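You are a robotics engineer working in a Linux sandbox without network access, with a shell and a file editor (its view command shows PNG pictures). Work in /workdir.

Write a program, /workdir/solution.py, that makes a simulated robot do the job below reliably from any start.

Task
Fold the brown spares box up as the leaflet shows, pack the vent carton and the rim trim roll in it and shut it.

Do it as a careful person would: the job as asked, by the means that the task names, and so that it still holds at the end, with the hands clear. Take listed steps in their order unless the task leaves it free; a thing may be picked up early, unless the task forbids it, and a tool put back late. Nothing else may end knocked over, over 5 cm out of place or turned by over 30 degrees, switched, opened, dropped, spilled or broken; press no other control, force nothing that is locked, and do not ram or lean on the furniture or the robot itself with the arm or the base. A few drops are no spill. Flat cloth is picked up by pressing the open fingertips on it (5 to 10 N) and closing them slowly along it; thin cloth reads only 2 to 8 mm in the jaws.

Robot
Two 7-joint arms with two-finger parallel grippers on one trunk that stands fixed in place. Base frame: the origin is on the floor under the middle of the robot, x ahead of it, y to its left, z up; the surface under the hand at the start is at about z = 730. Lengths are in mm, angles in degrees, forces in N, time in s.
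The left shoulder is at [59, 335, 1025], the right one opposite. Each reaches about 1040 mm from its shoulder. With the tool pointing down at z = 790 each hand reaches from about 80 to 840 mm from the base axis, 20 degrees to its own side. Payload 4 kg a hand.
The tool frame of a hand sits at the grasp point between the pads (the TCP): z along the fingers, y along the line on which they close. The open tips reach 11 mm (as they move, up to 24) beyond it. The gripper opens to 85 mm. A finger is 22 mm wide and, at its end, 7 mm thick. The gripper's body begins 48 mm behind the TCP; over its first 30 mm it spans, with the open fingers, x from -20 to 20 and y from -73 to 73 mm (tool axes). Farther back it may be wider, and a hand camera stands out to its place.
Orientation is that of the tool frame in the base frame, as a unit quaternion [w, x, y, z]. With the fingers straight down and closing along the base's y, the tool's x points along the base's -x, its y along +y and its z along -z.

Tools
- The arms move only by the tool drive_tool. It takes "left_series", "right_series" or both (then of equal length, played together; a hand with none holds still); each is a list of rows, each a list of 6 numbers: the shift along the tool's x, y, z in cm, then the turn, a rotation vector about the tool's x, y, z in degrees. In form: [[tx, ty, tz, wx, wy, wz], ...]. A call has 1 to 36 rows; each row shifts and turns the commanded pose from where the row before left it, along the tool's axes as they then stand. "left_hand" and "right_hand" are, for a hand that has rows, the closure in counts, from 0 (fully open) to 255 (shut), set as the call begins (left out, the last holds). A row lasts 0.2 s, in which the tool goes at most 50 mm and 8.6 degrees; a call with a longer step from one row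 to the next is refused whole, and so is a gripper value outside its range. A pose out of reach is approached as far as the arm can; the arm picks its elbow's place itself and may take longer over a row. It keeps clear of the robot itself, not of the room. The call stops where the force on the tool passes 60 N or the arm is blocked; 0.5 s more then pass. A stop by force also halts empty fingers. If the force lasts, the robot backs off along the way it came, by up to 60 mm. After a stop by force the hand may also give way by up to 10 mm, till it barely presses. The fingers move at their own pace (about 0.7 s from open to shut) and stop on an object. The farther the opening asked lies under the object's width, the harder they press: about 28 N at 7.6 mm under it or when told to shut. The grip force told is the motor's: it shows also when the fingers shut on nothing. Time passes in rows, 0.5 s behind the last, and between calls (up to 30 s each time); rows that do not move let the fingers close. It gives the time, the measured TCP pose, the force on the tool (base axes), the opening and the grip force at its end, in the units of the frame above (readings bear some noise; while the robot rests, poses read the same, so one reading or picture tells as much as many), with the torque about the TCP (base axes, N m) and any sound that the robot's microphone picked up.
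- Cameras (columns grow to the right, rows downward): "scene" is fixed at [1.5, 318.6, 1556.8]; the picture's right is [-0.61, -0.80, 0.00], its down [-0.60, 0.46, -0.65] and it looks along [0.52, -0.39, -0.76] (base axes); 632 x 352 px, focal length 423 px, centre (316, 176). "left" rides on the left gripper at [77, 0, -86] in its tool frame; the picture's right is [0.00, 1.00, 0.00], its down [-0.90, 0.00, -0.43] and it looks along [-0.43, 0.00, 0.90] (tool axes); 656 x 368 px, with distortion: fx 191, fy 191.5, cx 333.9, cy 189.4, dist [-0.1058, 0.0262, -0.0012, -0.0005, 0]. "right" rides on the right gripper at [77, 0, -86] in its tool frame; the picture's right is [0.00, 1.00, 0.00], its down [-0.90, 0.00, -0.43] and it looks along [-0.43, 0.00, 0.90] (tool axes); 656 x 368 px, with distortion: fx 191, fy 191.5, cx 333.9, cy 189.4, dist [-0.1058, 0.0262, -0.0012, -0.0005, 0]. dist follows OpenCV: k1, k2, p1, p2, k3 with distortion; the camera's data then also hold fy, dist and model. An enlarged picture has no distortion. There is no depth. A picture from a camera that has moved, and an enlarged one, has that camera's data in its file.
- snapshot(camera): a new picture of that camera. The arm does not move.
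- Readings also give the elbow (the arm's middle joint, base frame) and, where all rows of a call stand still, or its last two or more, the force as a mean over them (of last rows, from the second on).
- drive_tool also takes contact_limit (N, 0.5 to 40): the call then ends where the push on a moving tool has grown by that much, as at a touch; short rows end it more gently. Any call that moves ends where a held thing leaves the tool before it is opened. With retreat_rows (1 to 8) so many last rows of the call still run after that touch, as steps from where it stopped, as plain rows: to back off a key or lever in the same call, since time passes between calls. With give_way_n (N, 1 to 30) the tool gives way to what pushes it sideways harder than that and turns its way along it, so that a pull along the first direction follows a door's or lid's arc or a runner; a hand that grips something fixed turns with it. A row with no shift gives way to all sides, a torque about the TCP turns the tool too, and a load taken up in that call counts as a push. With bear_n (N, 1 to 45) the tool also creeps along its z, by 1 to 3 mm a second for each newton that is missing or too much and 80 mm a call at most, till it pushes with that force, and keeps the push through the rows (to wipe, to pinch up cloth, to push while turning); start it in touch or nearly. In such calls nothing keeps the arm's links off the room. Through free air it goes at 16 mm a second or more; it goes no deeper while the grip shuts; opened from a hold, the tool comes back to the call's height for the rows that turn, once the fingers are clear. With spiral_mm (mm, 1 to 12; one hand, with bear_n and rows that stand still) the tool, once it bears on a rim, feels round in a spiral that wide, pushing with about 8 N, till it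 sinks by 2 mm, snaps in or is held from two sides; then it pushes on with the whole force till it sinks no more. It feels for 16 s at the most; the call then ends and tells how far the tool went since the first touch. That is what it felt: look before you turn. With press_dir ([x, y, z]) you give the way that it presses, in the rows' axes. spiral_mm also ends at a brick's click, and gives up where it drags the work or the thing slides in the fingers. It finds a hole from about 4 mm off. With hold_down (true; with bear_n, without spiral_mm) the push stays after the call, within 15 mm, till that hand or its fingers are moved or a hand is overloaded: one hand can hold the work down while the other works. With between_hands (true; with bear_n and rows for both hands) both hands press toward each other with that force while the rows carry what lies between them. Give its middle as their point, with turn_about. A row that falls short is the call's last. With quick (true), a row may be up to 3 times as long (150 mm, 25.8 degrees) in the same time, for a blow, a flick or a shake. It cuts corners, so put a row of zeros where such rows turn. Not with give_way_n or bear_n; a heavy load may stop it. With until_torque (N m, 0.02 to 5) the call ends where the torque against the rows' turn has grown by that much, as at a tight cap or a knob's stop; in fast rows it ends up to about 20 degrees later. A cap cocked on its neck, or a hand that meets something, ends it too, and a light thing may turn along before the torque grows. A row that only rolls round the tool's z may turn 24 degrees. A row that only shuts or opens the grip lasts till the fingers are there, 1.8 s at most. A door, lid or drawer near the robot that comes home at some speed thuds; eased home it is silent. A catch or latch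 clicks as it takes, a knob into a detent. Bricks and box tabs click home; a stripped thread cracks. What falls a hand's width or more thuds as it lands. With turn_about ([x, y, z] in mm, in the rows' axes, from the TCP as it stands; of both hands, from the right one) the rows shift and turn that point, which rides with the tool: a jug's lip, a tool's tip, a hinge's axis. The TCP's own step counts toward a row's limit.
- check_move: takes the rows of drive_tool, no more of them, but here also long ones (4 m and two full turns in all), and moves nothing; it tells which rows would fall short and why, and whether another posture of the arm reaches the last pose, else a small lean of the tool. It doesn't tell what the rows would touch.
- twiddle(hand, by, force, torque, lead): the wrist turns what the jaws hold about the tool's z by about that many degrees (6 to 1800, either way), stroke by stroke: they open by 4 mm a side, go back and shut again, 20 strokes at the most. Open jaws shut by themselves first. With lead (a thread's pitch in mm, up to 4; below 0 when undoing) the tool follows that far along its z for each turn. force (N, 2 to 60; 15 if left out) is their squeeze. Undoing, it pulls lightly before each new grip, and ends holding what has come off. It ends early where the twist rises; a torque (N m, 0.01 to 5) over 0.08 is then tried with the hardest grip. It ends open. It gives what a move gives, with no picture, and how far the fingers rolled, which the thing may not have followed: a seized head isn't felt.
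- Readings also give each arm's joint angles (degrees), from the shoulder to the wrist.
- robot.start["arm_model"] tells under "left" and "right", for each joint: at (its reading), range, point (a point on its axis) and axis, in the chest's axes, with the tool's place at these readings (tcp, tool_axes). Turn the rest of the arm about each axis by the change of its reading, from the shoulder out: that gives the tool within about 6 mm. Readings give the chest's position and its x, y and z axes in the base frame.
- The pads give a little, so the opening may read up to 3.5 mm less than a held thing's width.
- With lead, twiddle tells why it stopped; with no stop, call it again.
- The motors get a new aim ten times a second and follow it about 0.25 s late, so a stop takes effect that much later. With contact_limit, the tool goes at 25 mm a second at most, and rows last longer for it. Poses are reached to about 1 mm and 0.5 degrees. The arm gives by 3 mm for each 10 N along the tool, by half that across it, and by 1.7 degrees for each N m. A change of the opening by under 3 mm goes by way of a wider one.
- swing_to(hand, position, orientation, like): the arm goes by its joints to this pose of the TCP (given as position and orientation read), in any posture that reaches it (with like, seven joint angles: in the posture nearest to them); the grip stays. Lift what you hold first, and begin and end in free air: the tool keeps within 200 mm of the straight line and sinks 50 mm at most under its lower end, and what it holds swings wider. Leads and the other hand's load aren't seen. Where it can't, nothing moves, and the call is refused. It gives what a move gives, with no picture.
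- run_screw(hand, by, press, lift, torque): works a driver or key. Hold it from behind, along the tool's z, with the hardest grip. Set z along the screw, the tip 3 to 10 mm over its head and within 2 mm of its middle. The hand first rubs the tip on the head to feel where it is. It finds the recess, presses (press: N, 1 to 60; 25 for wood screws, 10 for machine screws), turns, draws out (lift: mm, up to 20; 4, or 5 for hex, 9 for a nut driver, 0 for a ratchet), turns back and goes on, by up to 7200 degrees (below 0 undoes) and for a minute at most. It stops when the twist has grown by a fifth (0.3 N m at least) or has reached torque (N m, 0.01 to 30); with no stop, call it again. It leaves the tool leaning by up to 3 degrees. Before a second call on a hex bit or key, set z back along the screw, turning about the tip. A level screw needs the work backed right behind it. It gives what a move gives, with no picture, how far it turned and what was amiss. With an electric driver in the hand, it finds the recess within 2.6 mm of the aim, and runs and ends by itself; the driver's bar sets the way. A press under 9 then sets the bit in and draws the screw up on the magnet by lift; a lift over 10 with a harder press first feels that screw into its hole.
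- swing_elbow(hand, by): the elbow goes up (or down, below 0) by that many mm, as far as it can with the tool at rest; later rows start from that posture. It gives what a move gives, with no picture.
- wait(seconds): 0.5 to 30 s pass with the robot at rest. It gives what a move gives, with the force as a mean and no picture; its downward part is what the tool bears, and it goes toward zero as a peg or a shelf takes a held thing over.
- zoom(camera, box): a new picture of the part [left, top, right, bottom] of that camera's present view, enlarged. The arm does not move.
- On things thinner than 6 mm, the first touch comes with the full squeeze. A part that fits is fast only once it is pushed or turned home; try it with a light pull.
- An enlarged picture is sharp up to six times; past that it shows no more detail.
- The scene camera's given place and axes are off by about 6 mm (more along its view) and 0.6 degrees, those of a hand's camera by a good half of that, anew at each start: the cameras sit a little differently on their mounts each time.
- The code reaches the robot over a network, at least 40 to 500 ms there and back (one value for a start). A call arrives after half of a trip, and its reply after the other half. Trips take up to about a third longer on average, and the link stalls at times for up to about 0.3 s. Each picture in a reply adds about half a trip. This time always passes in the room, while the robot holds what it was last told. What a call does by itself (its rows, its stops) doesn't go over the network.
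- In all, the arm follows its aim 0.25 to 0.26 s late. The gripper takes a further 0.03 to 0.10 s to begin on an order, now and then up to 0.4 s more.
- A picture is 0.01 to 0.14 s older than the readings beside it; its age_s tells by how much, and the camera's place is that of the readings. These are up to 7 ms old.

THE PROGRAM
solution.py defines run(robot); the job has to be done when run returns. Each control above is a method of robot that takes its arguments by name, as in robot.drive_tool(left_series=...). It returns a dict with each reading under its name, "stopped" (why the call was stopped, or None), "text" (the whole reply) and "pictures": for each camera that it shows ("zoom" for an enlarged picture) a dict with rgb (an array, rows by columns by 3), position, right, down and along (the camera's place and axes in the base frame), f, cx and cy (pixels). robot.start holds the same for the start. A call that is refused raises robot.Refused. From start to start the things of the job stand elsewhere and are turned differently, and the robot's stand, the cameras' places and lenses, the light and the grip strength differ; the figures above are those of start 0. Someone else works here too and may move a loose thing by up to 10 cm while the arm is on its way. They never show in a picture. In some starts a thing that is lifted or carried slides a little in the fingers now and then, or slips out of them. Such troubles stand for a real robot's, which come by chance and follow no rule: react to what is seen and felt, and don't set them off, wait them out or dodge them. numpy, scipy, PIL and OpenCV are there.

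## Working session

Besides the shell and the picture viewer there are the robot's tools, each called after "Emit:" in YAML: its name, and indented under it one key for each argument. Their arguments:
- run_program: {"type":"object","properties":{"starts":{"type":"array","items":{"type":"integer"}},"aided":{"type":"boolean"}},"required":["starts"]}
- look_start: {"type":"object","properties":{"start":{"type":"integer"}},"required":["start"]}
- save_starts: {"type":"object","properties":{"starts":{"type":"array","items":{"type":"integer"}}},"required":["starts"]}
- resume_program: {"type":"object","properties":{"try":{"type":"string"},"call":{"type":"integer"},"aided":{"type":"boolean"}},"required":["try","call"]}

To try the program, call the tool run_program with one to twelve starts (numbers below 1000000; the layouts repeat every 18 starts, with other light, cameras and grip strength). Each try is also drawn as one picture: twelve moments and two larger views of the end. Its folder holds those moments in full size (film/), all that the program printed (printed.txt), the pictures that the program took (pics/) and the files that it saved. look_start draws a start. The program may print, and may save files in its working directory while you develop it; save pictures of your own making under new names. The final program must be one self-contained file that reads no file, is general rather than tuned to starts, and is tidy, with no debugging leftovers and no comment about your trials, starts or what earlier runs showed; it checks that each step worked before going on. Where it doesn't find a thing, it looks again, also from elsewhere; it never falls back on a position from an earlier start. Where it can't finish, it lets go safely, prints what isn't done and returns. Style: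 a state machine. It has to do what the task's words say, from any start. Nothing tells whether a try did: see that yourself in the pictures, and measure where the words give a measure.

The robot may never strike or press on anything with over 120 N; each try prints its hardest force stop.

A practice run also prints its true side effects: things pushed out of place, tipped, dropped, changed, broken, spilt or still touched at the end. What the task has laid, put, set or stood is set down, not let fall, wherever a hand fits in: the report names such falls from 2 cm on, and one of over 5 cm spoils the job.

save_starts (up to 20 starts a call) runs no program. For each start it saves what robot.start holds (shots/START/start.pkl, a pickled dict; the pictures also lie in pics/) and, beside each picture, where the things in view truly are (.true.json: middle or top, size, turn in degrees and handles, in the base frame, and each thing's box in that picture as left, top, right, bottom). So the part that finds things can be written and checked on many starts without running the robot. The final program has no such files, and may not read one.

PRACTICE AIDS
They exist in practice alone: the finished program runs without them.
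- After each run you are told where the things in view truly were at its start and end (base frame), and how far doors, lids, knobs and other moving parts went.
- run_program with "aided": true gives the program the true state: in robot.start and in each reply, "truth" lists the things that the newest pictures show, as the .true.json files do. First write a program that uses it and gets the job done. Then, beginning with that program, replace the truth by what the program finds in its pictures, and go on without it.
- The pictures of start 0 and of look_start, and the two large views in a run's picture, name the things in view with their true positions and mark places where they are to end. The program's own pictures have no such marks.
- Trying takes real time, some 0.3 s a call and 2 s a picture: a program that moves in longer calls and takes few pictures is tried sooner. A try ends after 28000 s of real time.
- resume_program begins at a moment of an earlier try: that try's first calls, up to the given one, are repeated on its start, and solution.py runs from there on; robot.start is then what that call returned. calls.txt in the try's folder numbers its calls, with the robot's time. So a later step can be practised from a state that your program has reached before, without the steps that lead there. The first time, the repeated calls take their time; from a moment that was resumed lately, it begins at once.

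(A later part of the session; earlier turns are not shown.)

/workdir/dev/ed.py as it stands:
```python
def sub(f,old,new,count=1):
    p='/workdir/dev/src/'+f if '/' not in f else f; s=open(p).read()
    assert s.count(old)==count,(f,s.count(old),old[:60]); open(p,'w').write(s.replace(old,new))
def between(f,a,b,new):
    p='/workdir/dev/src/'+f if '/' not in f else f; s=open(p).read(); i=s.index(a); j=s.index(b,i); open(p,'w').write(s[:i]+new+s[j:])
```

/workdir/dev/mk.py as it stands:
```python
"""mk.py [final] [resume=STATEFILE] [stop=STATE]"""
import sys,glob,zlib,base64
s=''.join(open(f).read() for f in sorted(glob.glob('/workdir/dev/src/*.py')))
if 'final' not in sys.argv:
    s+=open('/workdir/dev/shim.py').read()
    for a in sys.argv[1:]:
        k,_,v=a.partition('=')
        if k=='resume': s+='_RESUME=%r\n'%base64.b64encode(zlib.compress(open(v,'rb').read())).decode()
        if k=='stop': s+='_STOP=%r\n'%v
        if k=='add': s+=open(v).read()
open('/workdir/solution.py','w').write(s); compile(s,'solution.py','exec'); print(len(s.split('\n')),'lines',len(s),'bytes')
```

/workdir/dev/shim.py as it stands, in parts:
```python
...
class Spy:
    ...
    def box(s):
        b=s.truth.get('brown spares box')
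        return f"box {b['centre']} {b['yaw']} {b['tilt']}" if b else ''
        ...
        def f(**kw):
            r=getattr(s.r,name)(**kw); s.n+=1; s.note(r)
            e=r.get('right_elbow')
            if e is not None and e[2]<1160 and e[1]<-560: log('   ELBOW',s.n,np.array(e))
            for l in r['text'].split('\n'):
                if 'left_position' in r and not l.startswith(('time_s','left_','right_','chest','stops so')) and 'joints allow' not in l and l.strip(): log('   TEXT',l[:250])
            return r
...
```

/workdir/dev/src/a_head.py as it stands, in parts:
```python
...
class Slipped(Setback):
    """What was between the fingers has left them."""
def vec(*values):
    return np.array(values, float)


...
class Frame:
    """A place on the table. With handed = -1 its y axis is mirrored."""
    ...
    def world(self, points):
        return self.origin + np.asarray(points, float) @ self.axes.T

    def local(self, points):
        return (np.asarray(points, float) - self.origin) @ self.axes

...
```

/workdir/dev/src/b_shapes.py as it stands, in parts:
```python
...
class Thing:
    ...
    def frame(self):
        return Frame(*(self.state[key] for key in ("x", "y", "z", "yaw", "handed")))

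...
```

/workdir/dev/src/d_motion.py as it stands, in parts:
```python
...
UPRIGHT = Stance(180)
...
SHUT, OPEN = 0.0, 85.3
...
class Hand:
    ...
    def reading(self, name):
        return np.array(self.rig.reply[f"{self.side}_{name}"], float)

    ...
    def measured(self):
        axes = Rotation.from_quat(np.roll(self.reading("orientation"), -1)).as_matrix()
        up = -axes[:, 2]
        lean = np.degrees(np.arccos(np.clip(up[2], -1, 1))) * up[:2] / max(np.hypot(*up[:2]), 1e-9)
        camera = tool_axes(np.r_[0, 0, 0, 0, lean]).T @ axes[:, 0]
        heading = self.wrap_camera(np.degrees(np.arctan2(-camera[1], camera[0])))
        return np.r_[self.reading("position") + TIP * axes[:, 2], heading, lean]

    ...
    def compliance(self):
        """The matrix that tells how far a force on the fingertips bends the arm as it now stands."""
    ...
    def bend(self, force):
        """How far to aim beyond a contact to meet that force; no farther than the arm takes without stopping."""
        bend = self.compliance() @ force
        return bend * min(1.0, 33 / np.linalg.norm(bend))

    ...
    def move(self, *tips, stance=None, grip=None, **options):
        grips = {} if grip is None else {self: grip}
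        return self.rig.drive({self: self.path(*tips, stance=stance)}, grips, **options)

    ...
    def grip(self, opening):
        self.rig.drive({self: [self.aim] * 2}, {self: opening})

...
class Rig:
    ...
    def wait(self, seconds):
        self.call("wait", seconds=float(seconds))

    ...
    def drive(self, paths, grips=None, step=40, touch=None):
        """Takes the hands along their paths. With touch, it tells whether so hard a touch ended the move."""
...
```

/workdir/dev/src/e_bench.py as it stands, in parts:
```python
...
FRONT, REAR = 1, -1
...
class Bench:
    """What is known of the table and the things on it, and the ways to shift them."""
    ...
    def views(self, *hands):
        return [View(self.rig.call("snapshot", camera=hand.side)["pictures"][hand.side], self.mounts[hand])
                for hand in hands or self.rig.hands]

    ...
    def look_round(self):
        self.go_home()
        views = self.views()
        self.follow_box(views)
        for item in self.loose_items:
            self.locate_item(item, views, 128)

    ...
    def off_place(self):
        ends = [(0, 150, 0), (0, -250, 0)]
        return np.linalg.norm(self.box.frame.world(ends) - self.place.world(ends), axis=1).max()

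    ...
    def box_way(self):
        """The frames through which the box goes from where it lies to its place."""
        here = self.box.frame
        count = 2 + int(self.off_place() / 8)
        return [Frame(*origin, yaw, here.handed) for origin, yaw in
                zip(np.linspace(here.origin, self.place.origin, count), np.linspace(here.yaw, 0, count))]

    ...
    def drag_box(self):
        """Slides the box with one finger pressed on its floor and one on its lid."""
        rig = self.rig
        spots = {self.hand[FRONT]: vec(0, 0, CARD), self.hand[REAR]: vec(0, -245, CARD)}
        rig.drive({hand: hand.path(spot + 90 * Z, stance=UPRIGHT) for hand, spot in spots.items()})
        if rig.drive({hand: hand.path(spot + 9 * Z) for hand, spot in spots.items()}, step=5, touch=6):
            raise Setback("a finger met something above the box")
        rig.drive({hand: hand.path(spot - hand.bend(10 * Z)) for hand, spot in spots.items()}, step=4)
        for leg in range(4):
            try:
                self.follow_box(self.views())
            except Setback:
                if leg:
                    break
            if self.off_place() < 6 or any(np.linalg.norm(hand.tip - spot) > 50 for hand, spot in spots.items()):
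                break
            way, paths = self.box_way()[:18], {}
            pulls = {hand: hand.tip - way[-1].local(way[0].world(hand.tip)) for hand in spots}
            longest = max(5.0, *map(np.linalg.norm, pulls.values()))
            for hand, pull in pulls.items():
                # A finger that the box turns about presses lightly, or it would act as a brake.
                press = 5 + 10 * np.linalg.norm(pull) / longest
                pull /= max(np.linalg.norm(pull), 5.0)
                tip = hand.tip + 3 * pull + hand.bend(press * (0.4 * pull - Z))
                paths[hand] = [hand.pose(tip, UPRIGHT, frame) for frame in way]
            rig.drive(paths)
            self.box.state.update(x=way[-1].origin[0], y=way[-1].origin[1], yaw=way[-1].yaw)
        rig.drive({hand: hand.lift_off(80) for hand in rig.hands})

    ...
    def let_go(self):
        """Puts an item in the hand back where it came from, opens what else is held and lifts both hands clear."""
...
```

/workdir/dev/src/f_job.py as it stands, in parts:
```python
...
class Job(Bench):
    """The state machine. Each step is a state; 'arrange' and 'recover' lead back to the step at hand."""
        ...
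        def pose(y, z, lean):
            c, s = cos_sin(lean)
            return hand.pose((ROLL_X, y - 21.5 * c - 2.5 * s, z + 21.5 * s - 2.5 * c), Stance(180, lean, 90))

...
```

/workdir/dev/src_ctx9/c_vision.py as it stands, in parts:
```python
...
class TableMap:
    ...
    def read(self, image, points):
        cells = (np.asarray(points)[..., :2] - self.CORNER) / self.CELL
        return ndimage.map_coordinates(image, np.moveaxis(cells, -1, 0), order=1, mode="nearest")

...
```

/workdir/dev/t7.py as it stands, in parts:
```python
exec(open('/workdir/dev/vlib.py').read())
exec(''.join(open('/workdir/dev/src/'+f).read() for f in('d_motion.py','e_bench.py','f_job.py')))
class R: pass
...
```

Emit:
run_program:
  starts: [80,63,74,60,71,59]
  aided: true

```text
start 80: the program ran to its end; ended at 700 s after 374 calls; force stops 0; side effects: none; picture: runs/065_start80/film.png
truly, at the start (base frame, mm): brown spares box middle [406.0, -139.0, 731.0], turned -164.0 degrees; vent carton middle [295.0, 118.0, 744.0], turned -123.0 degrees; brown spares box inside top [406.0, -140.0, 733.0], turned -164.0 degrees; rim trim roll middle [556.0, 107.0, 740.0], turned 48.0 degrees; brown spares box back wall middle [435.0, -239.0, 731.0], turned to -0.0 degrees (shut 90.0, open 0.0); brown spares box left back ear middle [549.0, -205.0, 731.0], turned to 0.0 degrees (shut 90.0, open 0.0); spares box leaflet middle [720.0, -200.0, 863.0], turned -87.0 degrees; brown spares box lid middle [462.0, -334.0, 731.0], turned to 0.0 degrees (shut 90.0, open 0.0); brown spares box left lid wing middle [568.0, -306.0, 731.0], turned to 0.0 degrees (shut 90.0, open 0.0); brown spares box left front ear middle [490.0, -3.0, 731.0], turned to -0.0 degrees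 (shut 90.0, open 0.0); brown spares box left side middle [520.0, -105.0, 731.0], turned to 0.0 degrees (shut 90.0, open 0.0); brown spares box inner wall middle [362.0, 11.0, 731.0], turned to 0.0 degrees (shut 90.0, open 0.0); brown spares box right back ear middle [320.0, -271.0, 731.0], turned to 0.0 degrees (shut 90.0, open 0.0); brown spares box wall top middle [369.0, -14.0, 731.0], turned to -0.0 degrees (shut 90.0, open 0.0); brown spares box right lid wing middle [358.0, -367.0, 731.0], turned to 0.0 degrees (shut 90.0, open 0.0); brown spares box lid flap middle [489.0, -425.0, 731.0], turned to 0.0 degrees (shut 90.0, open 0.0)
truly, at the end (base frame, mm): brown spares box inside top [426.0, -195.0, 733.0], turned -178.0 degrees; brown spares box wall top middle [424.0, -114.0, 776.0], turned to 93.7 degrees (shut 90.0, open 0.0); brown spares box front wall middle [424.0, -111.0, 754.0], turned to 89.4 degrees (shut 90.0, open 0.0); brown spares box inner wall middle [424.0, -118.0, 754.0], turned to 85.4 degrees (shut 90.0, open 0.0); brown spares box lid flap middle [424.0, -123.0, 755.0], turned to 85.6 degrees (shut 90.0, open 0.0); brown spares box back wall middle [429.0, -275.0, 754.0], turned to 87.3 degrees (shut 90.0, open 0.0); brown spares box lid middle [426.0, -200.0, 775.0], turned to 93.9 degrees (shut 90.0, open 0.0); brown spares box left side middle [523.0, -190.0, 754.0], turned to 89.7 degrees (shut 90.0, open 0.0); brown spares box right lid wing middle [336.0, -200.0, 758.0], turned to 95.8 degrees (shut 90.0, open 0.0); brown spares box right side middle [330.0, -196.0, 754.0], turned to 89.7 degrees (shut 90.0, open 0.0); spares box leaflet middle [720.0, -200.0, 863.0], turned -87.0 degrees
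truly, parts that move: brown spares box back wall turns from 90 (shut) to 0 (open) degrees: -0 at the start, -2.3 to 90.6 on the way, 87.3 at the end; brown spares box left back ear turns from 90 (shut) to 0 (open) degrees: 0 at the start, -27.9 to 166.7 on the way, 89.4 at the end; brown spares box lid turns from 90 (shut) to 0 (open) degrees: 0 at the start, -0.6 to 93.9 on the way, 93.9 at the end; brown spares box left lid wing turns from 90 (shut) to 0 (open) degrees: 0 at the start, 0 to 172 on the way, 97.3 at the end; brown spares box left front ear turns from 90 (shut) to 0 (open) degrees: -0 at the start, -27.9 to 169.6 on the way, 89.6 at the end; brown spares box left side turns from 90 (shut) to 0 (open) degrees: 0 at the start, 0 to 146.4 on the way, 89.7 at the end; brown spares box inner wall turns from 90 (shut) to 0 (open) degrees: 0 at the start, 0 to 108.7 on the way, 85.4 at the end; brown spares box right back ear turns from 90 (shut) to 0 (open) degrees: 0 at the start, -27.9 to 167.5 on the way, 89.4 at the end
fold the far side: the things are not where the work needs them
The box is packed and shut.

start 63: the program ran to its end; ended at 716 s after 402 calls; force stops 0; side effects: none; picture: runs/065_start63/film.png
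truly, at the start (base frame, mm): brown spares box middle [417.0, -218.0, 731.0], turned 0.0 degrees; vent carton middle [295.0, 208.0, 744.0], turned -58.0 degrees; brown spares box inside top [417.0, -216.0, 733.0], turned 0.0 degrees; rim trim roll middle [468.0, 261.0, 740.0], turned 7.0 degrees; brown spares box right side middle [536.0, -218.0, 731.0], turned to 0.0 degrees (shut 90.0, open 0.0); brown spares box right front ear middle [536.0, -324.0, 731.0], turned to -0.0 degrees (shut 90.0, open 0.0); brown spares box right back ear middle [535.0, -114.0, 731.0], turned to 0.0 degrees (shut 90.0, open 0.0); brown spares box front wall middle [417.0, -322.0, 731.0], turned to -0.0 degrees (shut 90.0, open 0.0); brown spares box back wall middle [416.0, -114.0, 731.0], turned to -0.0 degrees (shut 90.0, open 0.0); brown spares box wall top middle [417.0, -348.0, 731.0], turned to -0.0 degrees (shut 90.0, open 0.0); brown spares box inner wall middle [418.0, -374.0, 731.0], turned to 0.0 degrees (shut 90.0, open 0.0); brown spares box left side middle [298.0, -219.0, 731.0], turned to 0.0 degrees (shut 90.0, open 0.0); brown spares box right lid wing middle [525.0, -11.0, 731.0], turned to 0.0 degrees (shut 90.0, open 0.0); brown spares box lid middle [416.0, -15.0, 731.0], turned to 0.0 degrees (shut 90.0, open 0.0); brown spares box left front ear middle [298.0, -325.0, 731.0], turned to -0.0 degrees (shut 90.0, open 0.0); brown spares box left back ear middle [297.0, -115.0, 731.0], turned to 0.0 degrees (shut 90.0, open 0.0)
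truly, at the end (base frame, mm): brown spares box middle [410.0, -120.0, 731.0], turned 0.0 degrees; brown spares box inside top [410.0, -118.0, 733.0], turned 0.0 degrees; brown spares box wall top middle [410.0, -198.0, 776.0], turned to 91.1 degrees (shut 90.0, open 0.0); brown spares box front wall middle [410.0, -202.0, 754.0], turned to 89.3 degrees (shut 90.0, open 0.0); brown spares box inner wall middle [410.0, -194.0, 754.0], turned to 88.0 degrees (shut 90.0, open 0.0); brown spares box lid flap middle [410.0, -190.0, 755.0], turned to 85.7 degrees (shut 90.0, open 0.0); brown spares box back wall middle [410.0, -37.0, 754.0], turned to 87.3 degrees (shut 90.0, open 0.0); brown spares box lid middle [410.0, -113.0, 775.0], turned to 93.9 degrees (shut 90.0, open 0.0); brown spares box right side middle [507.0, -120.0, 754.0], turned to 89.4 degrees (shut 90.0, open 0.0); brown spares box left lid wing middle [319.0, -115.0, 758.0], turned to 95.1 degrees (shut 90.0, open 0.0); brown spares box left side middle [313.0, -120.0, 754.0], turned to 89.4 degrees (shut 90.0, open 0.0); spares box leaflet middle [750.0, -55.0, 863.0], turned -96.0 degrees
truly, parts that move: brown spares box right side turns from 90 (shut) to 0 (open) degrees: 0 at the start, 0 to 146.4 on the way, 89.4 at the end; brown spares box right front ear turns from 90 (shut) to 0 (open) degrees: -0 at the start, -27.9 to 168.6 on the way, 89.6 at the end; brown spares box right back ear turns from 90 (shut) to 0 (open) degrees: 0 at the start, -27.9 to 168 on the way, 89.4 at the end; brown spares box front wall turns from 90 (shut) to 0 (open) degrees: -0 at the start, -0.1 to 91.9 on the way, 89.3 at the end; brown spares box back wall turns from 90 (shut) to 0 (open) degrees: -0 at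 the start, -2 to 90.6 on the way, 87.3 at the end; brown spares box wall top turns from 90 (shut) to 0 (open) degrees: -0 at the start, -0 to 97.8 on the way, 91.1 at the end; brown spares box inner wall turns from 90 (shut) to 0 (open) degrees: 0 at the start, 0 to 110.4 on the way, 88 at the end; brown spares box left side turns from 90 (shut) to 0 (open) degrees: 0 at the start, 0 to 146.5 on the way, 89.4 at the end
fold the far side: the things are not where the work needs them
shut the lid: the box is hard to reach
The box is packed and shut.

start 74: the program ran to its end; ended at 763 s after 395 calls; force stops 0; side effects: none; picture: runs/065_start74/film.png
truly, at the start (base frame, mm): brown spares box middle [332.0, -251.0, 731.0], turned -172.0 degrees; vent carton middle [423.0, 69.0, 744.0], turned -100.0 degrees; brown spares box inside top [333.0, -252.0, 733.0], turned -172.0 degrees; rim trim roll middle [508.0, -40.0, 740.0], turned 122.0 degrees; brown spares box left lid wing middle [470.0, -439.0, 731.0], turned to 0.0 degrees (shut 90.0, open 0.0); brown spares box lid flap middle [375.0, -546.0, 731.0], turned to 0.0 degrees (shut 90.0, open 0.0); brown spares box lid middle [361.0, -452.0, 731.0], turned to 0.0 degrees (shut 90.0, open 0.0); brown spares box left back ear middle [465.0, -336.0, 731.0], turned to 0.0 degrees (shut 90.0, open 0.0); brown spares box back wall middle [347.0, -354.0, 731.0], turned to -0.0 degrees (shut 90.0, open 0.0); brown spares box right lid wing middle [254.0, -471.0, 731.0], turned to 0.0 degrees (shut 90.0, open 0.0); brown spares box left side middle [450.0, -234.0, 731.0], turned to 0.0 degrees (shut 90.0, open 0.0); brown spares box left front ear middle [435.0, -128.0, 731.0],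 turned to -0.0 degrees (shut 90.0, open 0.0); spares box leaflet middle [730.0, -229.0, 863.0], turned -92.0 degrees; brown spares box right back ear middle [229.0, -370.0, 731.0], turned to 0.0 degrees (shut 90.0, open 0.0); brown spares box inner wall middle [310.0, -97.0, 731.0], turned to 0.0 degrees (shut 90.0, open 0.0); brown spares box wall top middle [314.0, -122.0, 731.0], turned to -0.0 degrees (shut 90.0, open 0.0)
truly, at the end (base frame, mm): brown spares box inside top [429.0, -189.0, 733.0], turned -178.0 degrees; brown spares box wall top middle [426.0, -109.0, 776.0], turned to 93.6 degrees (shut 90.0, open 0.0); brown spares box front wall middle [426.0, -106.0, 754.0], turned to 89.4 degrees (shut 90.0, open 0.0); brown spares box inner wall middle [426.0, -113.0, 754.0], turned to 85.5 degrees (shut 90.0, open 0.0); brown spares box lid flap middle [426.0, -117.0, 755.0], turned to 85.6 degrees (shut 90.0, open 0.0); brown spares box back wall middle [432.0, -270.0, 754.0], turned to 87.3 degrees (shut 90.0, open 0.0); brown spares box lid middle [429.0, -194.0, 775.0], turned to 94.0 degrees (shut 90.0, open 0.0); brown spares box left side middle [526.0, -184.0, 754.0], turned to 89.6 degrees (shut 90.0, open 0.0); brown spares box right lid wing middle [339.0, -195.0, 758.0], turned to 96.5 degrees (shut 90.0, open 0.0); brown spares box right side middle [332.0, -191.0, 754.0], turned to 89.6 degrees (shut 90.0, open 0.0); spares box leaflet middle [730.0, -229.0, 863.0], turned -92.0 degrees
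truly, parts that move: brown spares box left lid wing turns from 90 (shut) to 0 (open) degrees: 0 at the start, 0 to 172 on the way, 97 at the end; brown spares box lid flap turns from 90 (shut) to 0 (open) degrees: 0 at the start, 0 to 109.3 on the way, 85.6 at the end; brown spares box lid turns from 90 (shut) to 0 (open) degrees: 0 at the start, -0.6 to 94 on the way, 94 at the end; brown spares box left back ear turns from 90 (shut) to 0 (open) degrees: 0 at the start, -27.9 to 168.9 on the way, 89.4 at the end; brown spares box back wall turns from 90 (shut) to 0 (open) degrees: -0 at the start, -1.9 to 90.6 on the way, 87.3 at the end; brown spares box right lid wing turns from 90 (shut) to 0 (open) degrees: 0 at the start, 0 to 170.9 on the way, 96.5 at the end; brown spares box left side turns from 90 (shut) to 0 (open) degrees: 0 at the start, 0 to 146.5 on the way, 89.6 at the end; brown spares box left front ear turns from 90 (shut) to 0 (open) degrees: -0 at the start, -27.9 to 168.4 on the way, 89.6 at the end
fold the far side: the things are not where the work needs them
The box is packed and shut.

start 60: the program ran to its end; ended at 934 s after 473 calls; force stops 1, the hardest at 60 N; side effects: none; picture: runs/065_start60/film.png
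truly, at the start (base frame, mm): brown spares box middle [477.0, -307.0, 731.0], turned 35.0 degrees; vent carton middle [401.0, 122.0, 744.0], turned 129.0 degrees; brown spares box inside top [476.0, -306.0, 733.0], turned 35.0 degrees; rim trim roll middle [531.0, 2.0, 740.0], turned 153.0 degrees; brown spares box front wall middle [536.0, -393.0, 731.0], turned to -0.0 degrees (shut 90.0, open 0.0); brown spares box wall top middle [551.0, -414.0, 731.0], turned to -0.0 degrees (shut 90.0, open 0.0); brown spares box inner wall middle [565.0, -435.0, 731.0], turned to 0.0 degrees (shut 90.0, open 0.0); brown spares box left front ear middle [440.0, -463.0, 731.0], turned to -0.0 degrees (shut 90.0, open 0.0); brown spares box left side middle [379.0, -375.0, 731.0], turned to 0.0 degrees (shut 90.0, open 0.0); brown spares box right front ear middle [635.0, -327.0, 731.0], turned to -0.0 degrees (shut 90.0, open 0.0); brown spares box right side middle [575.0, -239.0, 731.0], turned to 0.0 degrees (shut 90.0, open 0.0); brown spares box back wall middle [417.0, -222.0, 731.0], turned to -0.0 degrees (shut 90.0, open 0.0); brown spares box left back ear middle [320.0, -290.0, 731.0], turned to 0.0 degrees (shut 90.0, open 0.0); brown spares box right back ear middle [515.0, -154.0, 731.0], turned to 0.0 degrees (shut 90.0, open 0.0); brown spares box lid middle [361.0, -140.0, 731.0], turned to -0.0 degrees (shut 90.0, open 0.0); spares box leaflet middle [771.0, -170.0, 863.0], turned -82.0 degrees
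truly, at the end (base frame, mm): brown spares box inside top [432.0, -107.0, 733.0], turned 0.0 degrees; brown spares box wall top middle [431.0, -188.0, 776.0], turned to 92.3 degrees (shut 90.0, open 0.0); brown spares box front wall middle [431.0, -191.0, 754.0], turned to 89.4 degrees (shut 90.0, open 0.0); brown spares box inner wall middle [432.0, -184.0, 754.0], turned to 86.8 degrees (shut 90.0, open 0.0); brown spares box lid flap middle [432.0, -179.0, 755.0], turned to 85.7 degrees (shut 90.0, open 0.0); brown spares box back wall middle [432.0, -26.0, 754.0], turned to 87.3 degrees (shut 90.0, open 0.0); brown spares box lid middle [432.0, -102.0, 775.0], turned to 93.8 degrees (shut 90.0, open 0.0); brown spares box right side middle [528.0, -109.0, 754.0], turned to 89.6 degrees (shut 90.0, open 0.0); brown spares box left lid wing middle [341.0, -104.0, 758.0], turned to 94.6 degrees (shut 90.0, open 0.0); brown spares box left side middle [335.0, -109.0, 754.0], turned to 89.6 degrees (shut 90.0, open 0.0); spares box leaflet middle [771.0, -170.0, 863.0], turned -82.0 degrees
truly, parts that move: brown spares box front wall turns from 90 (shut) to 0 (open) degrees: -0 at the start, -0.1 to 91.2 on the way, 89.4 at the end; brown spares box wall top turns from 90 (shut) to 0 (open) degrees: -0 at the start, -0 to 97.9 on the way, 92.3 at the end; brown spares box inner wall turns from 90 (shut) to 0 (open) degrees: 0 at the start, 0 to 109.3 on the way, 86.8 at the end; brown spares box left front ear turns from 90 (shut) to 0 (open) degrees: -0 at the start, -25.4 to 169.4 on the way, 89.6 at the end; brown spares box left side turns from 90 (shut) to 0 (open) degrees: 0 at the start, 0 to 145.1 on the way, 89.6 at the end; brown spares box right front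 ear turns from 90 (shut) to 0 (open) degrees: -0 at the start, -28.7 to 163.9 on the way, 89.6 at the end; brown spares box right side turns from 90 (shut) to 0 (open) degrees: 0 at the start, 0 to 146.8 on the way, 89.6 at the end; brown spares box back wall turns from 90 (shut) to 0 (open) degrees: -0 at the start, -2 to 90.6 on the way, 87.3 at the end
fold the far side: the things are not where the work needs them
arrange: stopped in row 4 (left hand): the force on the tool passed its limit at 60 N (the readings are from after the stop); the commanded pose is now the measured one
fold the far side: the things are not where the work needs them
shut the lid: the box is hard to reach
The box is packed and shut.

start 71: the program ran to its end; ended at 786 s after 482 calls; force stops 1, the hardest at 60 N; side effects: none; picture: runs/065_start71/film.png
truly, at the start (base frame, mm): brown spares box middle [553.0, -139.0, 731.0], turned -32.0 degrees; vent carton middle [411.0, 188.0, 744.0], turned 5.0 degrees; brown spares box inside top [554.0, -138.0, 733.0], turned -32.0 degrees; rim trim roll middle [419.0, 35.0, 740.0], turned -87.0 degrees; brown spares box front wall middle [499.0, -228.0, 731.0], turned to -0.0 degrees (shut 90.0, open 0.0); brown spares box wall top middle [485.0, -250.0, 731.0], turned to -0.0 degrees (shut 90.0, open 0.0); brown spares box inner wall middle [472.0, -272.0, 731.0], turned to 0.0 degrees (shut 90.0, open 0.0); brown spares box left front ear middle [396.0, -168.0, 731.0], turned to -0.0 degrees (shut 90.0, open 0.0); brown spares box right front ear middle [599.0, -293.0, 731.0], turned to -0.0 degrees (shut 90.0, open 0.0); brown spares box left side middle [452.0, -77.0, 731.0], turned to 0.0 degrees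 (shut 90.0, open 0.0); brown spares box right side middle [655.0, -202.0, 731.0], turned to 0.0 degrees (shut 90.0, open 0.0); brown spares box back wall middle [608.0, -51.0, 731.0], turned to -0.0 degrees (shut 90.0, open 0.0); brown spares box left back ear middle [506.0, 11.0, 731.0], turned to 0.0 degrees (shut 90.0, open 0.0); brown spares box right back ear middle [709.0, -113.0, 731.0], turned to 0.0 degrees (shut 90.0, open 0.0); brown spares box left lid wing middle [568.0, 93.0, 731.0], turned to 0.0 degrees (shut 90.0, open 0.0); brown spares box lid middle [660.0, 34.0, 731.0], turned to 0.0 degrees (shut 90.0, open 0.0)
truly, at the end (base frame, mm): brown spares box inside top [430.0, -107.0, 733.0], turned 0.0 degrees; brown spares box wall top middle [430.0, -188.0, 776.0], turned to 93.4 degrees (shut 90.0, open 0.0); brown spares box front wall middle [430.0, -191.0, 754.0], turned to 89.4 degrees (shut 90.0, open 0.0); brown spares box inner wall middle [430.0, -184.0, 754.0], turned to 85.7 degrees (shut 90.0, open 0.0); brown spares box lid flap middle [430.0, -179.0, 755.0], turned to 85.5 degrees (shut 90.0, open 0.0); brown spares box back wall middle [430.0, -26.0, 754.0], turned to 87.3 degrees (shut 90.0, open 0.0); brown spares box lid middle [430.0, -102.0, 775.0], turned to 94.0 degrees (shut 90.0, open 0.0); brown spares box right side middle [526.0, -109.0, 754.0], turned to 90.3 degrees (shut 90.0, open 0.0); brown spares box left lid wing middle [339.0, -104.0, 757.0], turned to 94.7 degrees (shut 90.0, open 0.0); brown spares box left side middle [333.0, -109.0, 754.0], turned to 89.6 degrees (shut 90.0, open 0.0); spares box leaflet middle [870.0, -244.0, 863.0], turned -90.0 degrees
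truly, parts that move: brown spares box front wall turns from 90 (shut) to 0 (open) degrees: -0 at the start, -0.1 to 91.2 on the way, 89.4 at the end; brown spares box wall top turns from 90 (shut) to 0 (open) degrees: -0 at the start, -0 to 98.3 on the way, 93.4 at the end; brown spares box inner wall turns from 90 (shut) to 0 (open) degrees: 0 at the start, 0 to 109.8 on the way, 85.7 at the end; brown spares box left front ear turns from 90 (shut) to 0 (open) degrees: -0 at the start, -24.5 to 169.6 on the way, 89.6 at the end; brown spares box right front ear turns from 90 (shut) to 0 (open) degrees: -0 at the start, -47.1 to 165.7 on the way, 89.6 at the end; brown spares box left side turns from 90 (shut) to 0 (open) degrees: 0 at the start, 0 to 144.8 on the way, 89.6 at the end; brown spares box right side turns from 90 (shut) to 0 (open) degrees: 0 at the start, 0 to 151.2 on the way, 90.3 at the end; brown spares box back wall turns from 90 (shut) to 0 (open) degrees: -0 at the start, -2.4 to 90.6 on the way, 87.3 at the end
fold the far side: the things are not where the work needs them
arrange: stopped in row 18 (left hand): the force on the tool passed its limit at 60 N (the readings are from after the stop); the commanded pose is now the measured one
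fold the far side: the things are not where the work needs them
shut the lid: the box is hard to reach
The box is packed and shut.

start 59: the program ran to its end; ended at 891 s after 427 calls; force stops 0; side effects: none; picture: runs/065_start59/film.png
truly, at the start (base frame, mm): brown spares box middle [422.0, -215.0, 731.0], turned -165.0 degrees; vent carton middle [407.0, 72.0, 744.0], turned 81.0 degrees; brown spares box inside top [422.0, -216.0, 733.0], turned -165.0 degrees; rim trim roll middle [270.0, 51.0, 740.0], turned 158.0 degrees; brown spares box left front ear middle [510.0, -82.0, 731.0], turned to -0.0 degrees (shut 90.0, open 0.0); spares box leaflet middle [687.0, -128.0, 863.0], turned -83.0 degrees; brown spares box back wall middle [448.0, -316.0, 731.0], turned to -0.0 degrees (shut 90.0, open 0.0); brown spares box inner wall middle [383.0, -64.0, 731.0], turned to 0.0 degrees (shut 90.0, open 0.0); brown spares box lid middle [473.0, -412.0, 731.0], turned to 0.0 degrees (shut 90.0, open 0.0); brown spares box left back ear middle [563.0, -285.0, 731.0], turned to 0.0 degrees (shut 90.0, open 0.0); brown spares box right back ear middle [333.0, -345.0, 731.0], turned to 0.0 degrees (shut 90.0, open 0.0); brown spares box wall top middle [389.0, -89.0, 731.0], turned to -0.0 degrees (shut 90.0, open 0.0); brown spares box left side middle [537.0, -185.0, 731.0], turned to 0.0 degrees (shut 90.0, open 0.0); brown spares box left lid wing middle [579.0, -387.0, 731.0], turned to 0.0 degrees (shut 90.0, open 0.0); brown spares box right side middle [306.0, -245.0, 731.0], turned to 0.0 degrees (shut 90.0, open 0.0); brown spares box front wall middle [396.0, -114.0, 731.0], turned to -0.0 degrees (shut 90.0, open 0.0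)
truly, at the end (base frame, mm): brown spares box inside top [377.0, 55.0, 733.0], turned -177.0 degrees; brown spares box wall top middle [373.0, 135.0, 776.0], turned to 90.6 degrees (shut 90.0, open 0.0); brown spares box front wall middle [373.0, 139.0, 754.0], turned to 89.3 degrees (shut 90.0, open 0.0); brown spares box inner wall middle [373.0, 132.0, 754.0], turned to 88.5 degrees (shut 90.0, open 0.0); brown spares box lid flap middle [373.0, 127.0, 755.0], turned to 85.8 degrees (shut 90.0, open 0.0); brown spares box back wall middle [381.0, -26.0, 754.0], turned to 87.3 degrees (shut 90.0, open 0.0); brown spares box lid middle [378.0, 50.0, 775.0], turned to 93.8 degrees (shut 90.0, open 0.0); brown spares box left side middle [474.0, 62.0, 754.0], turned to 89.4 degrees (shut 90.0, open 0.0); brown spares box right lid wing middle [288.0, 48.0, 758.0], turned to 97.7 degrees (shut 90.0, open 0.0); brown spares box right side middle [281.0, 52.0, 754.0], turned to 89.4 degrees (shut 90.0, open 0.0); spares box leaflet middle [687.0, -128.0, 863.0], turned -83.0 degrees
truly, parts that move: brown spares box left front ear turns from 90 (shut) to 0 (open) degrees: -0 at the start, -27.9 to 167.9 on the way, 89.6 at the end; brown spares box back wall turns from 90 (shut) to 0 (open) degrees: -0 at the start, -2.3 to 90.6 on the way, 87.3 at the end; brown spares box inner wall turns from 90 (shut) to 0 (open) degrees: 0 at the start, 0 to 112.7 on the way, 88.5 at the end; brown spares box lid turns from 90 (shut) to 0 (open) degrees: 0 at the start, -1.3 to 93.8 on the way, 93.8 at the end; brown spares box left back ear turns from 90 (shut) to 0 (open) degrees: 0 at the start, -27.9 to 168.2 on the way, 89.4 at the end; brown spares box right back ear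 turns from 90 (shut) to 0 (open) degrees: 0 at the start, -27.9 to 166.3 on the way, 89.4 at the end; brown spares box wall top turns from 90 (shut) to 0 (open) degrees: -0 at the start, -0 to 90.9 on the way, 90.6 at the end; brown spares box left side turns from 90 (shut) to 0 (open) degrees: 0 at the start, 0 to 146.4 on the way, 89.4 at the end
fold the far side: the things are not where the work needs them
The box is packed and shut.
```

```bash
cd /workdir; for s in 60 71; do echo "-- $s"; grep -B9 -A2 'SETBACK.*force' runs/065_start$s/log.txt | grep -v ITEM | sed -E 's/ +/ /g; s/\[ /[/g; s/ w0\.[0-9]//g' | cut -c1-200; done; for d in runs/065*; do echo $(basename $d) $(grep ELBOW $d/log.txt | tr -d '[]' | sort -k5,5n | head -1); done
```

```text
-- 60
 [79] t=151/107 drag_box r [0.4 -0.3 92.2] e[0.4 -0.3 -0.8] F[1.1 -0.1 0.2] l [0.3 -245.6 91.3] e[0.3 -0.6 -1.7] F[-0.4 -0. -0.1] 
 [80] t=155/110 drag_box r [0.7 -1.1 11.5] e[0.7 -1.1 -0.5] F[-0.2 -0.3 -0.5] l [-0.8 -244.2 12.1] e[-0.8 0.8 0.1] F[-0. -0.6 -0.2] 
 [81] t=157/111 drag_box r [-0.5 -0.6 2.9] e[0.9 -0.1 4.7] F[-0.4 0.3 10.1] l [-0.3 -247. 2.7] e[-0.6 0.2 5.7] F[-0.2 -3.7 11.2] 
 [83] t=157/114 LOOK q=0.60 est (478.8,-306.8,729.8) 34.5 | box [477.0, -307.0, 731.0] 35.0 0 
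 [84] t=163/123 drag_box r [37.5 -99.3 2.9] e[1.1 2.4 6. ] F[-2.5 4.5 16.5] l [117.5 -326.5 2.5] e[-4.2 8.9 10.1] F[-6.6 4.5 21.7] NW=1
 [86] t=163/125 LOOK q=0.60 est (462.6,-219.3,729.8) 19.5 | box [462.0, -222.0, 731.0] 19.0 0 
 TEXT stopped in row 4 (left hand): the force on the tool passed its limit at 60 N (the readings are from after the stop); the commanded pose is now the measured one
 [87] t=166/128 drag_box r [-3. -27.7 3.1] e[0. 0. 0.] F[-0.6 -1. 0. ] l [23.8 -265.8 3. ] e[0. 0. 0.] F[0.7 -0.5 1.5] NW=1
!! SETBACK [87] t=166/128 Setback stopped in row 4 (left hand): the force on the tool passed its limit at 60 N (the readings are from after the stop); the commanded pose is now the measured one
== [87] t=166/128 recover | NW=1 box [460.0, -215.0, 731.0] 18.0 0 | est (462.6,-219.3,729.8) 19.5 
 [88] t=168/130 let_go r [449.2 -194.3 131.5] e[-1.2 -0. 1.5] F[-0.3 -0.4 -0.7] NW=1
-- 71
 [90] t=109/82 drag_box r [0.1 1.4 93.1] e[0.1 1.4 0.1] F[-1.3 -0.2 -0.9] l [0.5 -243.3 92.4] e[0.5 1.7 -0.6] F[1.4 0.4 0.4] 
 [91] t=113/84 drag_box r [0.4 -0.9 11.3] e[0.4 -0.9 -0.7] F[1.1 0. -0.1] l [1. -243.9 11.5] e[1. 1.1 -0.5] F[0.4 1.4 -1.1] 
 [92] t=114/85 drag_box r [-1.1 1. 2.9] e[0.2 -1. 6.1] F[-0.7 -0.4 10.6] l [-1.5 -244.1 2.9] e[1. 0.4 8. ] F[-1.9 0.5 11. ] 
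 [94] t=114/88 LOOK q=0.73 est (552.9,-137.4,729.7) -31.7 | box [553.0, -139.0, 731.0] -32.0 0 
 [95] t=120/95 drag_box r [-63.1 1.9 2.9] e[3.1 -2.8 6.1] F[5. -0.6 12.2] l [-133.1 -231.7 2.5] e[10. -2.2 13.3] F[6.3 -2.6 20. ] 
 [97] t=120/97 LOOK q=0.71 est (503.9,-108.5,729.7) -19.4 | box [505.0, -109.0, 731.0] -19.0 0 
 TEXT stopped in row 18 (left hand): the force on the tool passed its limit at 60 N (the readings are from after the stop); the commanded pose is now the measured one
 [98] t=125/104 drag_box r [-51.8 -10.8 3.3] e[0. 0. 0.] F[-0.5 0.9 0.5] l [-137.9 -238. 3.3] e[0. 0. 0.] F[-0.9 -0.7 1.2] FWg=1
!! SETBACK [98] t=125/104 Setback stopped in row 18 (left hand): the force on the tool passed its limit at 60 N (the readings are from after the stop); the commanded pose is now the measured one
== [98] t=125/104 recover | FWg=1 box [469.0, -85.0, 731.0] -6.0 0 | est (503.9,-108.5,729.7) -19.4 
 [99] t=127/105 let_go l [452.6 162.3 130.9] e[-0.1 0.6 0.9] F[0. 0.2 0.5] FWg=1
065_start59
065_start60 ELBOW 281 382.3 -568.6 1157.6
065_start63 ELBOW 377 369.7 -600.6 1112.1
065_start71 ELBOW 457 394.6 -563.2 1120.7
065_start74
065_start80 ELBOW 235 346.4 -608.8 1159.6
```

```bash
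cd /workdir; grep PLACE runs/065_start60/log.txt | head -3; cat > dev/x6.py <<'E'
def run(robot):
    import zlib,base64; d=_pickle.loads(zlib.decompress(base64.b64decode(_RESUME)))
    spy=Spy(robot); spy.start=dict(spy.wait(seconds=0.5),**d['model']); job=Job(spy); rig=job.rig
    job.box.state.update(d['box']); job.height=d['height']; job.hand=dict(zip((FRONT,REAR),rig.hands[::-1]))
    job.place=Frame(440,-130,job.height,0,-1)
    old=Frame(478.8,-306.8,729.8,34.5,-1)
    for h,e in ((rig.right,(1.1,2.4,6.)),(rig.left,(-4.2,8.9,10.1))): h.aim[:3]-=old.axes@vec(*e)
    job.box.state.update(x=462.6,y=-219.3,yaw=19.5); rig.frame=job.box.frame
    way,paths=job.box_way()[:18],{}
    pulls={hand: hand.tip - way[-1].local(way[0].world(hand.tip)) for hand in rig.hands}
    longest=max(5.0,*map(np.linalg.norm,pulls.values()))
    for hand,pull in pulls.items():
        press=5+10*np.linalg.norm(pull)/longest; pull/=max(np.linalg.norm(pull),5.0)
        tip=hand.tip+3*pull+hand.bend(press*(0.4*pull-Z)); paths[hand]=[hand.pose(tip,UPRIGHT,f) for f in way]
    l=rig.left; print(l.compliance().round(2).tolist(),l.reading('joint angles'),l.reading('elbow'))
    for i in range(0,9):
        rig.drive({h:p[i:i+1] for h,p in paths.items()})
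        print(i,l.tip,(l.measured()-l.aim)[:3]@rig.frame.axes,l.force,l.reading('joint angles').round().astype(int),rig.right.force)
E
python3 dev/mk.py resume=runs/065_start60/state_27.pkl add=dev/x6.py
```

```text
   PLACE [ 440. -130.  730.] -1
   PLACE [ 440.  -130.   729.8] -1
   PLACE [ 430.  -130.   729.8] -1
1812 lines 517265 bytes
```

Emit:
resume_program:
  try: "065_start60"
  call: 86
  aided: true

```text
start 60: the program ran to its end; ended at 174 s after 10 calls; force stops 0; side effects: spares box is still touched; spares box lid is still touched; picture: runs/066_start60/film.png
truly, at the start (base frame, mm): brown spares box middle [477.0, -307.0, 731.0], turned 35.0 degrees; vent carton middle [401.0, 122.0, 744.0], turned 129.0 degrees; brown spares box inside top [476.0, -306.0, 733.0], turned 35.0 degrees; rim trim roll middle [531.0, 2.0, 740.0], turned 153.0 degrees; brown spares box front wall middle [536.0, -393.0, 731.0], turned to -0.0 degrees (shut 90.0, open 0.0); brown spares box wall top middle [551.0, -414.0, 731.0], turned to -0.0 degrees (shut 90.0, open 0.0); brown spares box inner wall middle [565.0, -435.0, 731.0], turned to 0.0 degrees (shut 90.0, open 0.0); brown spares box left front ear middle [440.0, -463.0, 731.0], turned to -0.0 degrees (shut 90.0, open 0.0); brown spares box left side middle [379.0, -375.0, 731.0], turned to 0.0 degrees (shut 90.0, open 0.0); brown spares box right front ear middle [635.0, -327.0, 731.0], turned to -0.0 degrees (shut 90.0, open 0.0); brown spares box right side middle [575.0, -239.0, 731.0], turned to 0.0 degrees (shut 90.0, open 0.0); brown spares box back wall middle [417.0, -222.0, 731.0], turned to -0.0 degrees (shut 90.0, open 0.0); brown spares box left back ear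 middle [320.0, -290.0, 731.0], turned to 0.0 degrees (shut 90.0, open 0.0); brown spares box right back ear middle [515.0, -154.0, 731.0], turned to 0.0 degrees (shut 90.0, open 0.0); brown spares box lid middle [361.0, -140.0, 731.0], turned to -0.0 degrees (shut 90.0, open 0.0); spares box leaflet middle [771.0, -170.0, 863.0], turned -82.0 degrees
truly, at the end (base frame, mm): brown spares box middle [454.0, -180.0, 731.0], turned 11.0 degrees; vent carton middle [669.0, 120.0, 744.0], turned 0.0 degrees; brown spares box inside top [453.0, -179.0, 733.0], turned 11.0 degrees; rim trim roll middle [619.0, 58.0, 740.0], turned 153.0 degrees; brown spares box lid flap middle [397.0, 112.0, 732.0], turned to 0.4 degrees (shut 90.0, open 0.0); brown spares box lid middle [415.0, 19.0, 731.0], turned to -0.1 degrees (shut 90.0, open 0.0); brown spares box back wall middle [434.0, -78.0, 731.0], turned to 0.0 degrees (shut 90.0, open 0.0); brown spares box right lid wing middle [522.0, 43.0, 732.0], turned to 0.7 degrees (shut 90.0, open 0.0); brown spares box left side middle [336.0, -203.0, 732.0], turned to 0.2 degrees (shut 90.0, open 0.0); brown spares box right side middle [571.0, -158.0, 732.0], turned to 0.3 degrees (shut 90.0, open 0.0); brown spares box front wall middle [473.0, -283.0, 732.0], turned to 0.1 degrees (shut 90.0, open 0.0); brown spares box left back ear middle [317.0, -101.0, 732.0], turned to 0.1 degrees (shut 90.0, open 0.0); brown spares box left lid wing middle [307.0, 1.0, 732.0], turned to 0.3 degrees (shut 90.0, open 0.0); brown spares box right back ear middle [551.0, -56.0, 732.0], turned to 0.4 degrees (shut 90.0, open 0.0); brown spares box wall top middle [478.0, -308.0, 732.0], turned to 0.0 degrees (shut 90.0, open 0.0); brown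 spares box left front ear middle [357.0, -308.0, 732.0], turned to 0.0 degrees (shut 90.0, open 0.0)
truly, parts that move: brown spares box front wall turns from 90 (shut) to 0 (open) degrees: -0 at the start, -0 to 0.1 on the way, 0.1 at the end; brown spares box wall top turns from 90 (shut) to 0 (open) degrees: -0 at the start, -0 to -0 on the way, 0 at the end; brown spares box inner wall turns from 90 (shut) to 0 (open) degrees: 0 at the start, 0 to 0 on the way, -0 at the end; brown spares box left front ear turns from 90 (shut) to 0 (open) degrees: -0 at the start, -0 to -0 on the way, 0 at the end; brown spares box left side turns from 90 (shut) to 0 (open) degrees: 0 at the start, 0 to 0.2 on the way, 0.2 at the end; brown spares box right front ear turns from 90 (shut) to 0 (open) degrees: -0 at the start, -0 to -0 on the way, -0 at the end; brown spares box right side turns from 90 (shut) to 0 (open) degrees: 0 at the start, 0 to 0.3 on the way, 0.3 at the end; brown spares box back wall turns from 90 (shut) to 0 (open) degrees: -0 at the start, -0 to -0 on the way, 0 at the end
[[0.69, -0.04, 0.07], [-0.04, 0.73, 0.18], [0.08, 0.19, 0.52]] [ 16.8  49.7 -38.4 106.5  46.5  39.5  82.5] [ 366.6  244.4 1300. ]
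0 [  16.1 -258.9    2.6] [-1.7  7.8  8.5] [-5.6  3.8 18.8] [ 18  50 -37 105  44  42  79] [ 1.6  6.8 15. ]
1 [  22.6 -264.1    2.7] [-1.4  7.9  8.6] [-6.8  4.9 18.8] [ 17  50 -38 105  45  42  81] [ 0.4  4.8 13.5]
2 [  28.3 -270.1    2.5] [-1.9  7.1  8.4] [-4.9  5.1 16.5] [ 16  50 -38 106  46  41  83] [-0.5  3.1 12.6]
3 [  34.5 -276.5    2.8] [-1.9  5.7  8.7] [-5.7  5.  16.8] [ 14  50 -38 106  46  41  84] [-0.1  4.7 12.8]
4 [  39.8 -281.3    2.7] [-2.7  5.9  8.6] [-6.8  3.2 16.9] [ 13  50 -38 106  46  42  86] [-0.9  3.3 11.4]
5 [  46.  -285.1    2.6] [-2.7  6.9  8.5] [-6.1  5.  18.3] [ 12  50 -39 106  47  42  88] [-0.1  4.6 14. ]
6 [  52.4 -290.7    2.6] [-2.5  6.   8.5] [-4.8  3.6 16.8] [ 11  50 -39 107  47  42  90] [-0.7  2.9 13.3]
7 [  59.  -295.3    2.4] [-2.   6.   8.3] [-4.9  4.1 17.9] [ 10  50 -39 106  47  42  92] [-1.4  1.9 10.3]
8 [  64.3 -299.2    2.7] [-2.7  6.5  8.6] [-5.9  5.1 18.8] [  9  50 -40 107  48  42  94] [-1.   4.4 13.8]
```

```bash
cd /workdir; cat > dev/x6.py <<'E'
def run(robot):
    import zlib,base64; d=_pickle.loads(zlib.decompress(base64.b64decode(_RESUME)))
    spy=Spy(robot); spy.start=dict(spy.wait(seconds=0.5),**d['model']); job=Job(spy); rig=job.rig
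    job.box.state.update(d['box']); job.height=d['height']; job.hand=dict(zip((FRONT,REAR),rig.hands[::-1]))
    for h in rig.hands: job.mounts[h][:]=d['mounts'][h.side]
    job.box.state.update(x=462.6,y=-219.3,yaw=19.5); job.let_go(); job.loose_items=[]
    A=Frame(440,-130,job.height,0,-1); B=Frame(477,-300,job.height,33,-1)
    def way():
        here=job.box.frame; count=2+int(job.off_place()/8)
        return [Frame(*o,y,-1) for o,y in zip(np.linspace(here.origin,job.place.origin,count),np.linspace(here.yaw,job.place.yaw,count))]
    job.box_way=way
    drive=rig.drive; mode=[0]; stats={}
    def d2(paths,grips=None,step=40,touch=None):
        leg=len(paths)==2 and len(next(iter(paths.values())))>4
        if leg: stats.setdefault(mode[0],[0,0])[0]+=1
        try: return drive(paths,grips,mode[0] if leg else step,touch)
        except Setback as e:
            stats[mode[0]][1]+=1; print(mode[0],str(e)[:40],rig.left.measured()[:3]); raise
    rig.drive=d2
    for k in range(36):
        mode[0]=(40,5)[k//2%2]; job.place=(A,B)[k%2]
        try: job.look_round(); job.drag_box()
        except Setback: job.let_go()
    print(stats)
E
python3 dev/mk.py resume=runs/065_start60/state_27.pkl add=dev/x6.py
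```

```text
1818 lines 517317 bytes
```

Emit:
resume_program:
  try: "065_start60"
  call: 86
  aided: true

```text
start 60: the program ran to its end; ended at 1323 s after 648 calls; force stops 0; side effects: none; picture: runs/067_start60/film.png
truly, at the start (base frame, mm): brown spares box middle [477.0, -307.0, 731.0], turned 35.0 degrees; vent carton middle [401.0, 122.0, 744.0], turned 129.0 degrees; brown spares box inside top [476.0, -306.0, 733.0], turned 35.0 degrees; rim trim roll middle [531.0, 2.0, 740.0], turned 153.0 degrees; brown spares box front wall middle [536.0, -393.0, 731.0], turned to -0.0 degrees (shut 90.0, open 0.0); brown spares box wall top middle [551.0, -414.0, 731.0], turned to -0.0 degrees (shut 90.0, open 0.0); brown spares box inner wall middle [565.0, -435.0, 731.0], turned to 0.0 degrees (shut 90.0, open 0.0); brown spares box left front ear middle [440.0, -463.0, 731.0], turned to -0.0 degrees (shut 90.0, open 0.0); brown spares box left side middle [379.0, -375.0, 731.0], turned to 0.0 degrees (shut 90.0, open 0.0); brown spares box right front ear middle [635.0, -327.0, 731.0], turned to -0.0 degrees (shut 90.0, open 0.0); brown spares box right side middle [575.0, -239.0, 731.0], turned to 0.0 degrees (shut 90.0, open 0.0); brown spares box back wall middle [417.0, -222.0, 731.0], turned to -0.0 degrees (shut 90.0, open 0.0); brown spares box left back ear middle [320.0, -290.0, 731.0], turned to 0.0 degrees (shut 90.0, open 0.0); brown spares box right back ear middle [515.0, -154.0, 731.0], turned to 0.0 degrees (shut 90.0, open 0.0); brown spares box lid middle [361.0, -140.0, 731.0], turned to -0.0 degrees (shut 90.0, open 0.0); spares box leaflet middle [771.0, -170.0, 863.0], turned -82.0 degrees
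truly, at the end (base frame, mm): brown spares box middle [466.0, -288.0, 732.0], turned 28.0 degrees; vent carton middle [669.0, 120.0, 744.0], turned 0.0 degrees; brown spares box inside top [465.0, -287.0, 733.0], turned 28.0 degrees; rim trim roll middle [619.0, 58.0, 740.0], turned 153.0 degrees; brown spares box lid middle [371.0, -108.0, 732.0], turned to 0.0 degrees (shut 90.0, open 0.0); brown spares box front wall middle [514.0, -381.0, 732.0], turned to 0.1 degrees (shut 90.0, open 0.0); brown spares box left lid wing middle [273.0, -156.0, 732.0], turned to 0.9 degrees (shut 90.0, open 0.0); brown spares box wall top middle [526.0, -403.0, 732.0], turned to 0.0 degrees (shut 90.0, open 0.0); brown spares box lid flap middle [327.0, -24.0, 732.0], turned to 1.0 degrees (shut 90.0, open 0.0); brown spares box back wall middle [417.0, -196.0, 732.0], turned to -0.0 degrees (shut 90.0, open 0.0); brown spares box right side middle [571.0, -233.0, 732.0], turned to 0.4 degrees (shut 90.0, open 0.0); brown spares box inner wall middle [538.0, -426.0, 732.0], turned to -0.0 degrees (shut 90.0, open 0.0); brown spares box right front ear middle [621.0, -327.0, 732.0], turned to 0.3 degrees (shut 90.0, open 0.0); brown spares box left back ear middle [312.0, -252.0, 732.0], turned to 0.4 degrees (shut 90.0, open 0.0); brown spares box left side middle [360.0, -344.0, 732.0], turned to 0.5 degrees (shut 90.0, open 0.0); brown spares box right lid wing middle [467.0, -55.0, 732.0], turned to 1.4 degrees (shut 90.0, open 0.0)
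truly, parts that move: brown spares box front wall turns from 90 (shut) to 0 (open) degrees: -0 at the start, -0 to 0.2 on the way, 0.1 at the end; brown spares box wall top turns from 90 (shut) to 0 (open) degrees: -0 at the start, -0 to -0 on the way, 0 at the end; brown spares box inner wall turns from 90 (shut) to 0 (open) degrees: 0 at the start, 0 to 0 on the way, -0 at the end; brown spares box left front ear turns from 90 (shut) to 0 (open) degrees: -0 at the start, -0 to 0.3 on the way, 0.2 at the end; brown spares box left side turns from 90 (shut) to 0 (open) degrees: 0 at the start, 0 to 0.5 on the way, 0.5 at the end; brown spares box right front ear turns from 90 (shut) to 0 (open) degrees: -0 at the start, -0 to 0.3 on the way, 0.3 at the end; brown spares box right side turns from 90 (shut) to 0 (open) degrees: 0 at the start, 0 to 0.4 on the way, 0.4 at the end; brown spares box back wall turns from 90 (shut) to 0 (open) degrees: -0 at the start, -0 to 0.1 on the way, -0 at the end
{40: [31, 0], 5: [32, 0]}
```

```bash
cd /workdir; python3 - <<'E'
exec(open('/workdir/dev/ed.py').read())
sub('e_bench.py','''            rig.drive(paths)
            self.box.state.update(x=way[-1].origin[0], y=way[-1].origin[1], yaw=way[-1].yaw)
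''','''            if not rig.drive(paths, touch=25):
                self.box.state.update(x=way[-1].origin[0], y=way[-1].origin[1], yaw=way[-1].yaw)
''')
E
cat > dev/x7.py <<'E'
_DROPS=dict(blue=(-40,_OFF[0]),black=(50,_OFF[1]))
_carry=Bench.carry
def _carry2(self,item,route,clearance,yaw=0.0):
    if item.colour not in _DROPS: return _carry(self,item,route,clearance,yaw)
    x,off=_DROPS.pop(item.colour); f=self.box.frame
    _carry(self,item,[f.world((x,78+off,0))],clearance,yaw)
    self.rig.left.grip(OPEN); self.rig.wait(1); self.rig.left.move(self.rig.left.aimed_tip+120*Z); self.views()
    t=self.rig.robot.truth[item.name]; print('DROP',item.name,off,f.local(t['centre']),t['yaw'],t['tilt'])
    if _ONLY: self.taken_from=None; self.to_do.pop(0); self.to_do[:]=self.to_do[:1] if _DROPS else ['x']; self.setbacks['x']=9
    raise Slipped('test drop')
Bench.carry=_carry2
E
mk(){ echo "_OFF=($1,$2); _ONLY=$3" > /tmp/o.py; python3 dev/mk.py resume=runs/064_start61/state_107.pkl add=/tmp/o.py add=dev/x7.py; }; declare -f mk > dev/drop.sh; mk -10 -10 True
```

```text
1806 lines 456540 bytes
```

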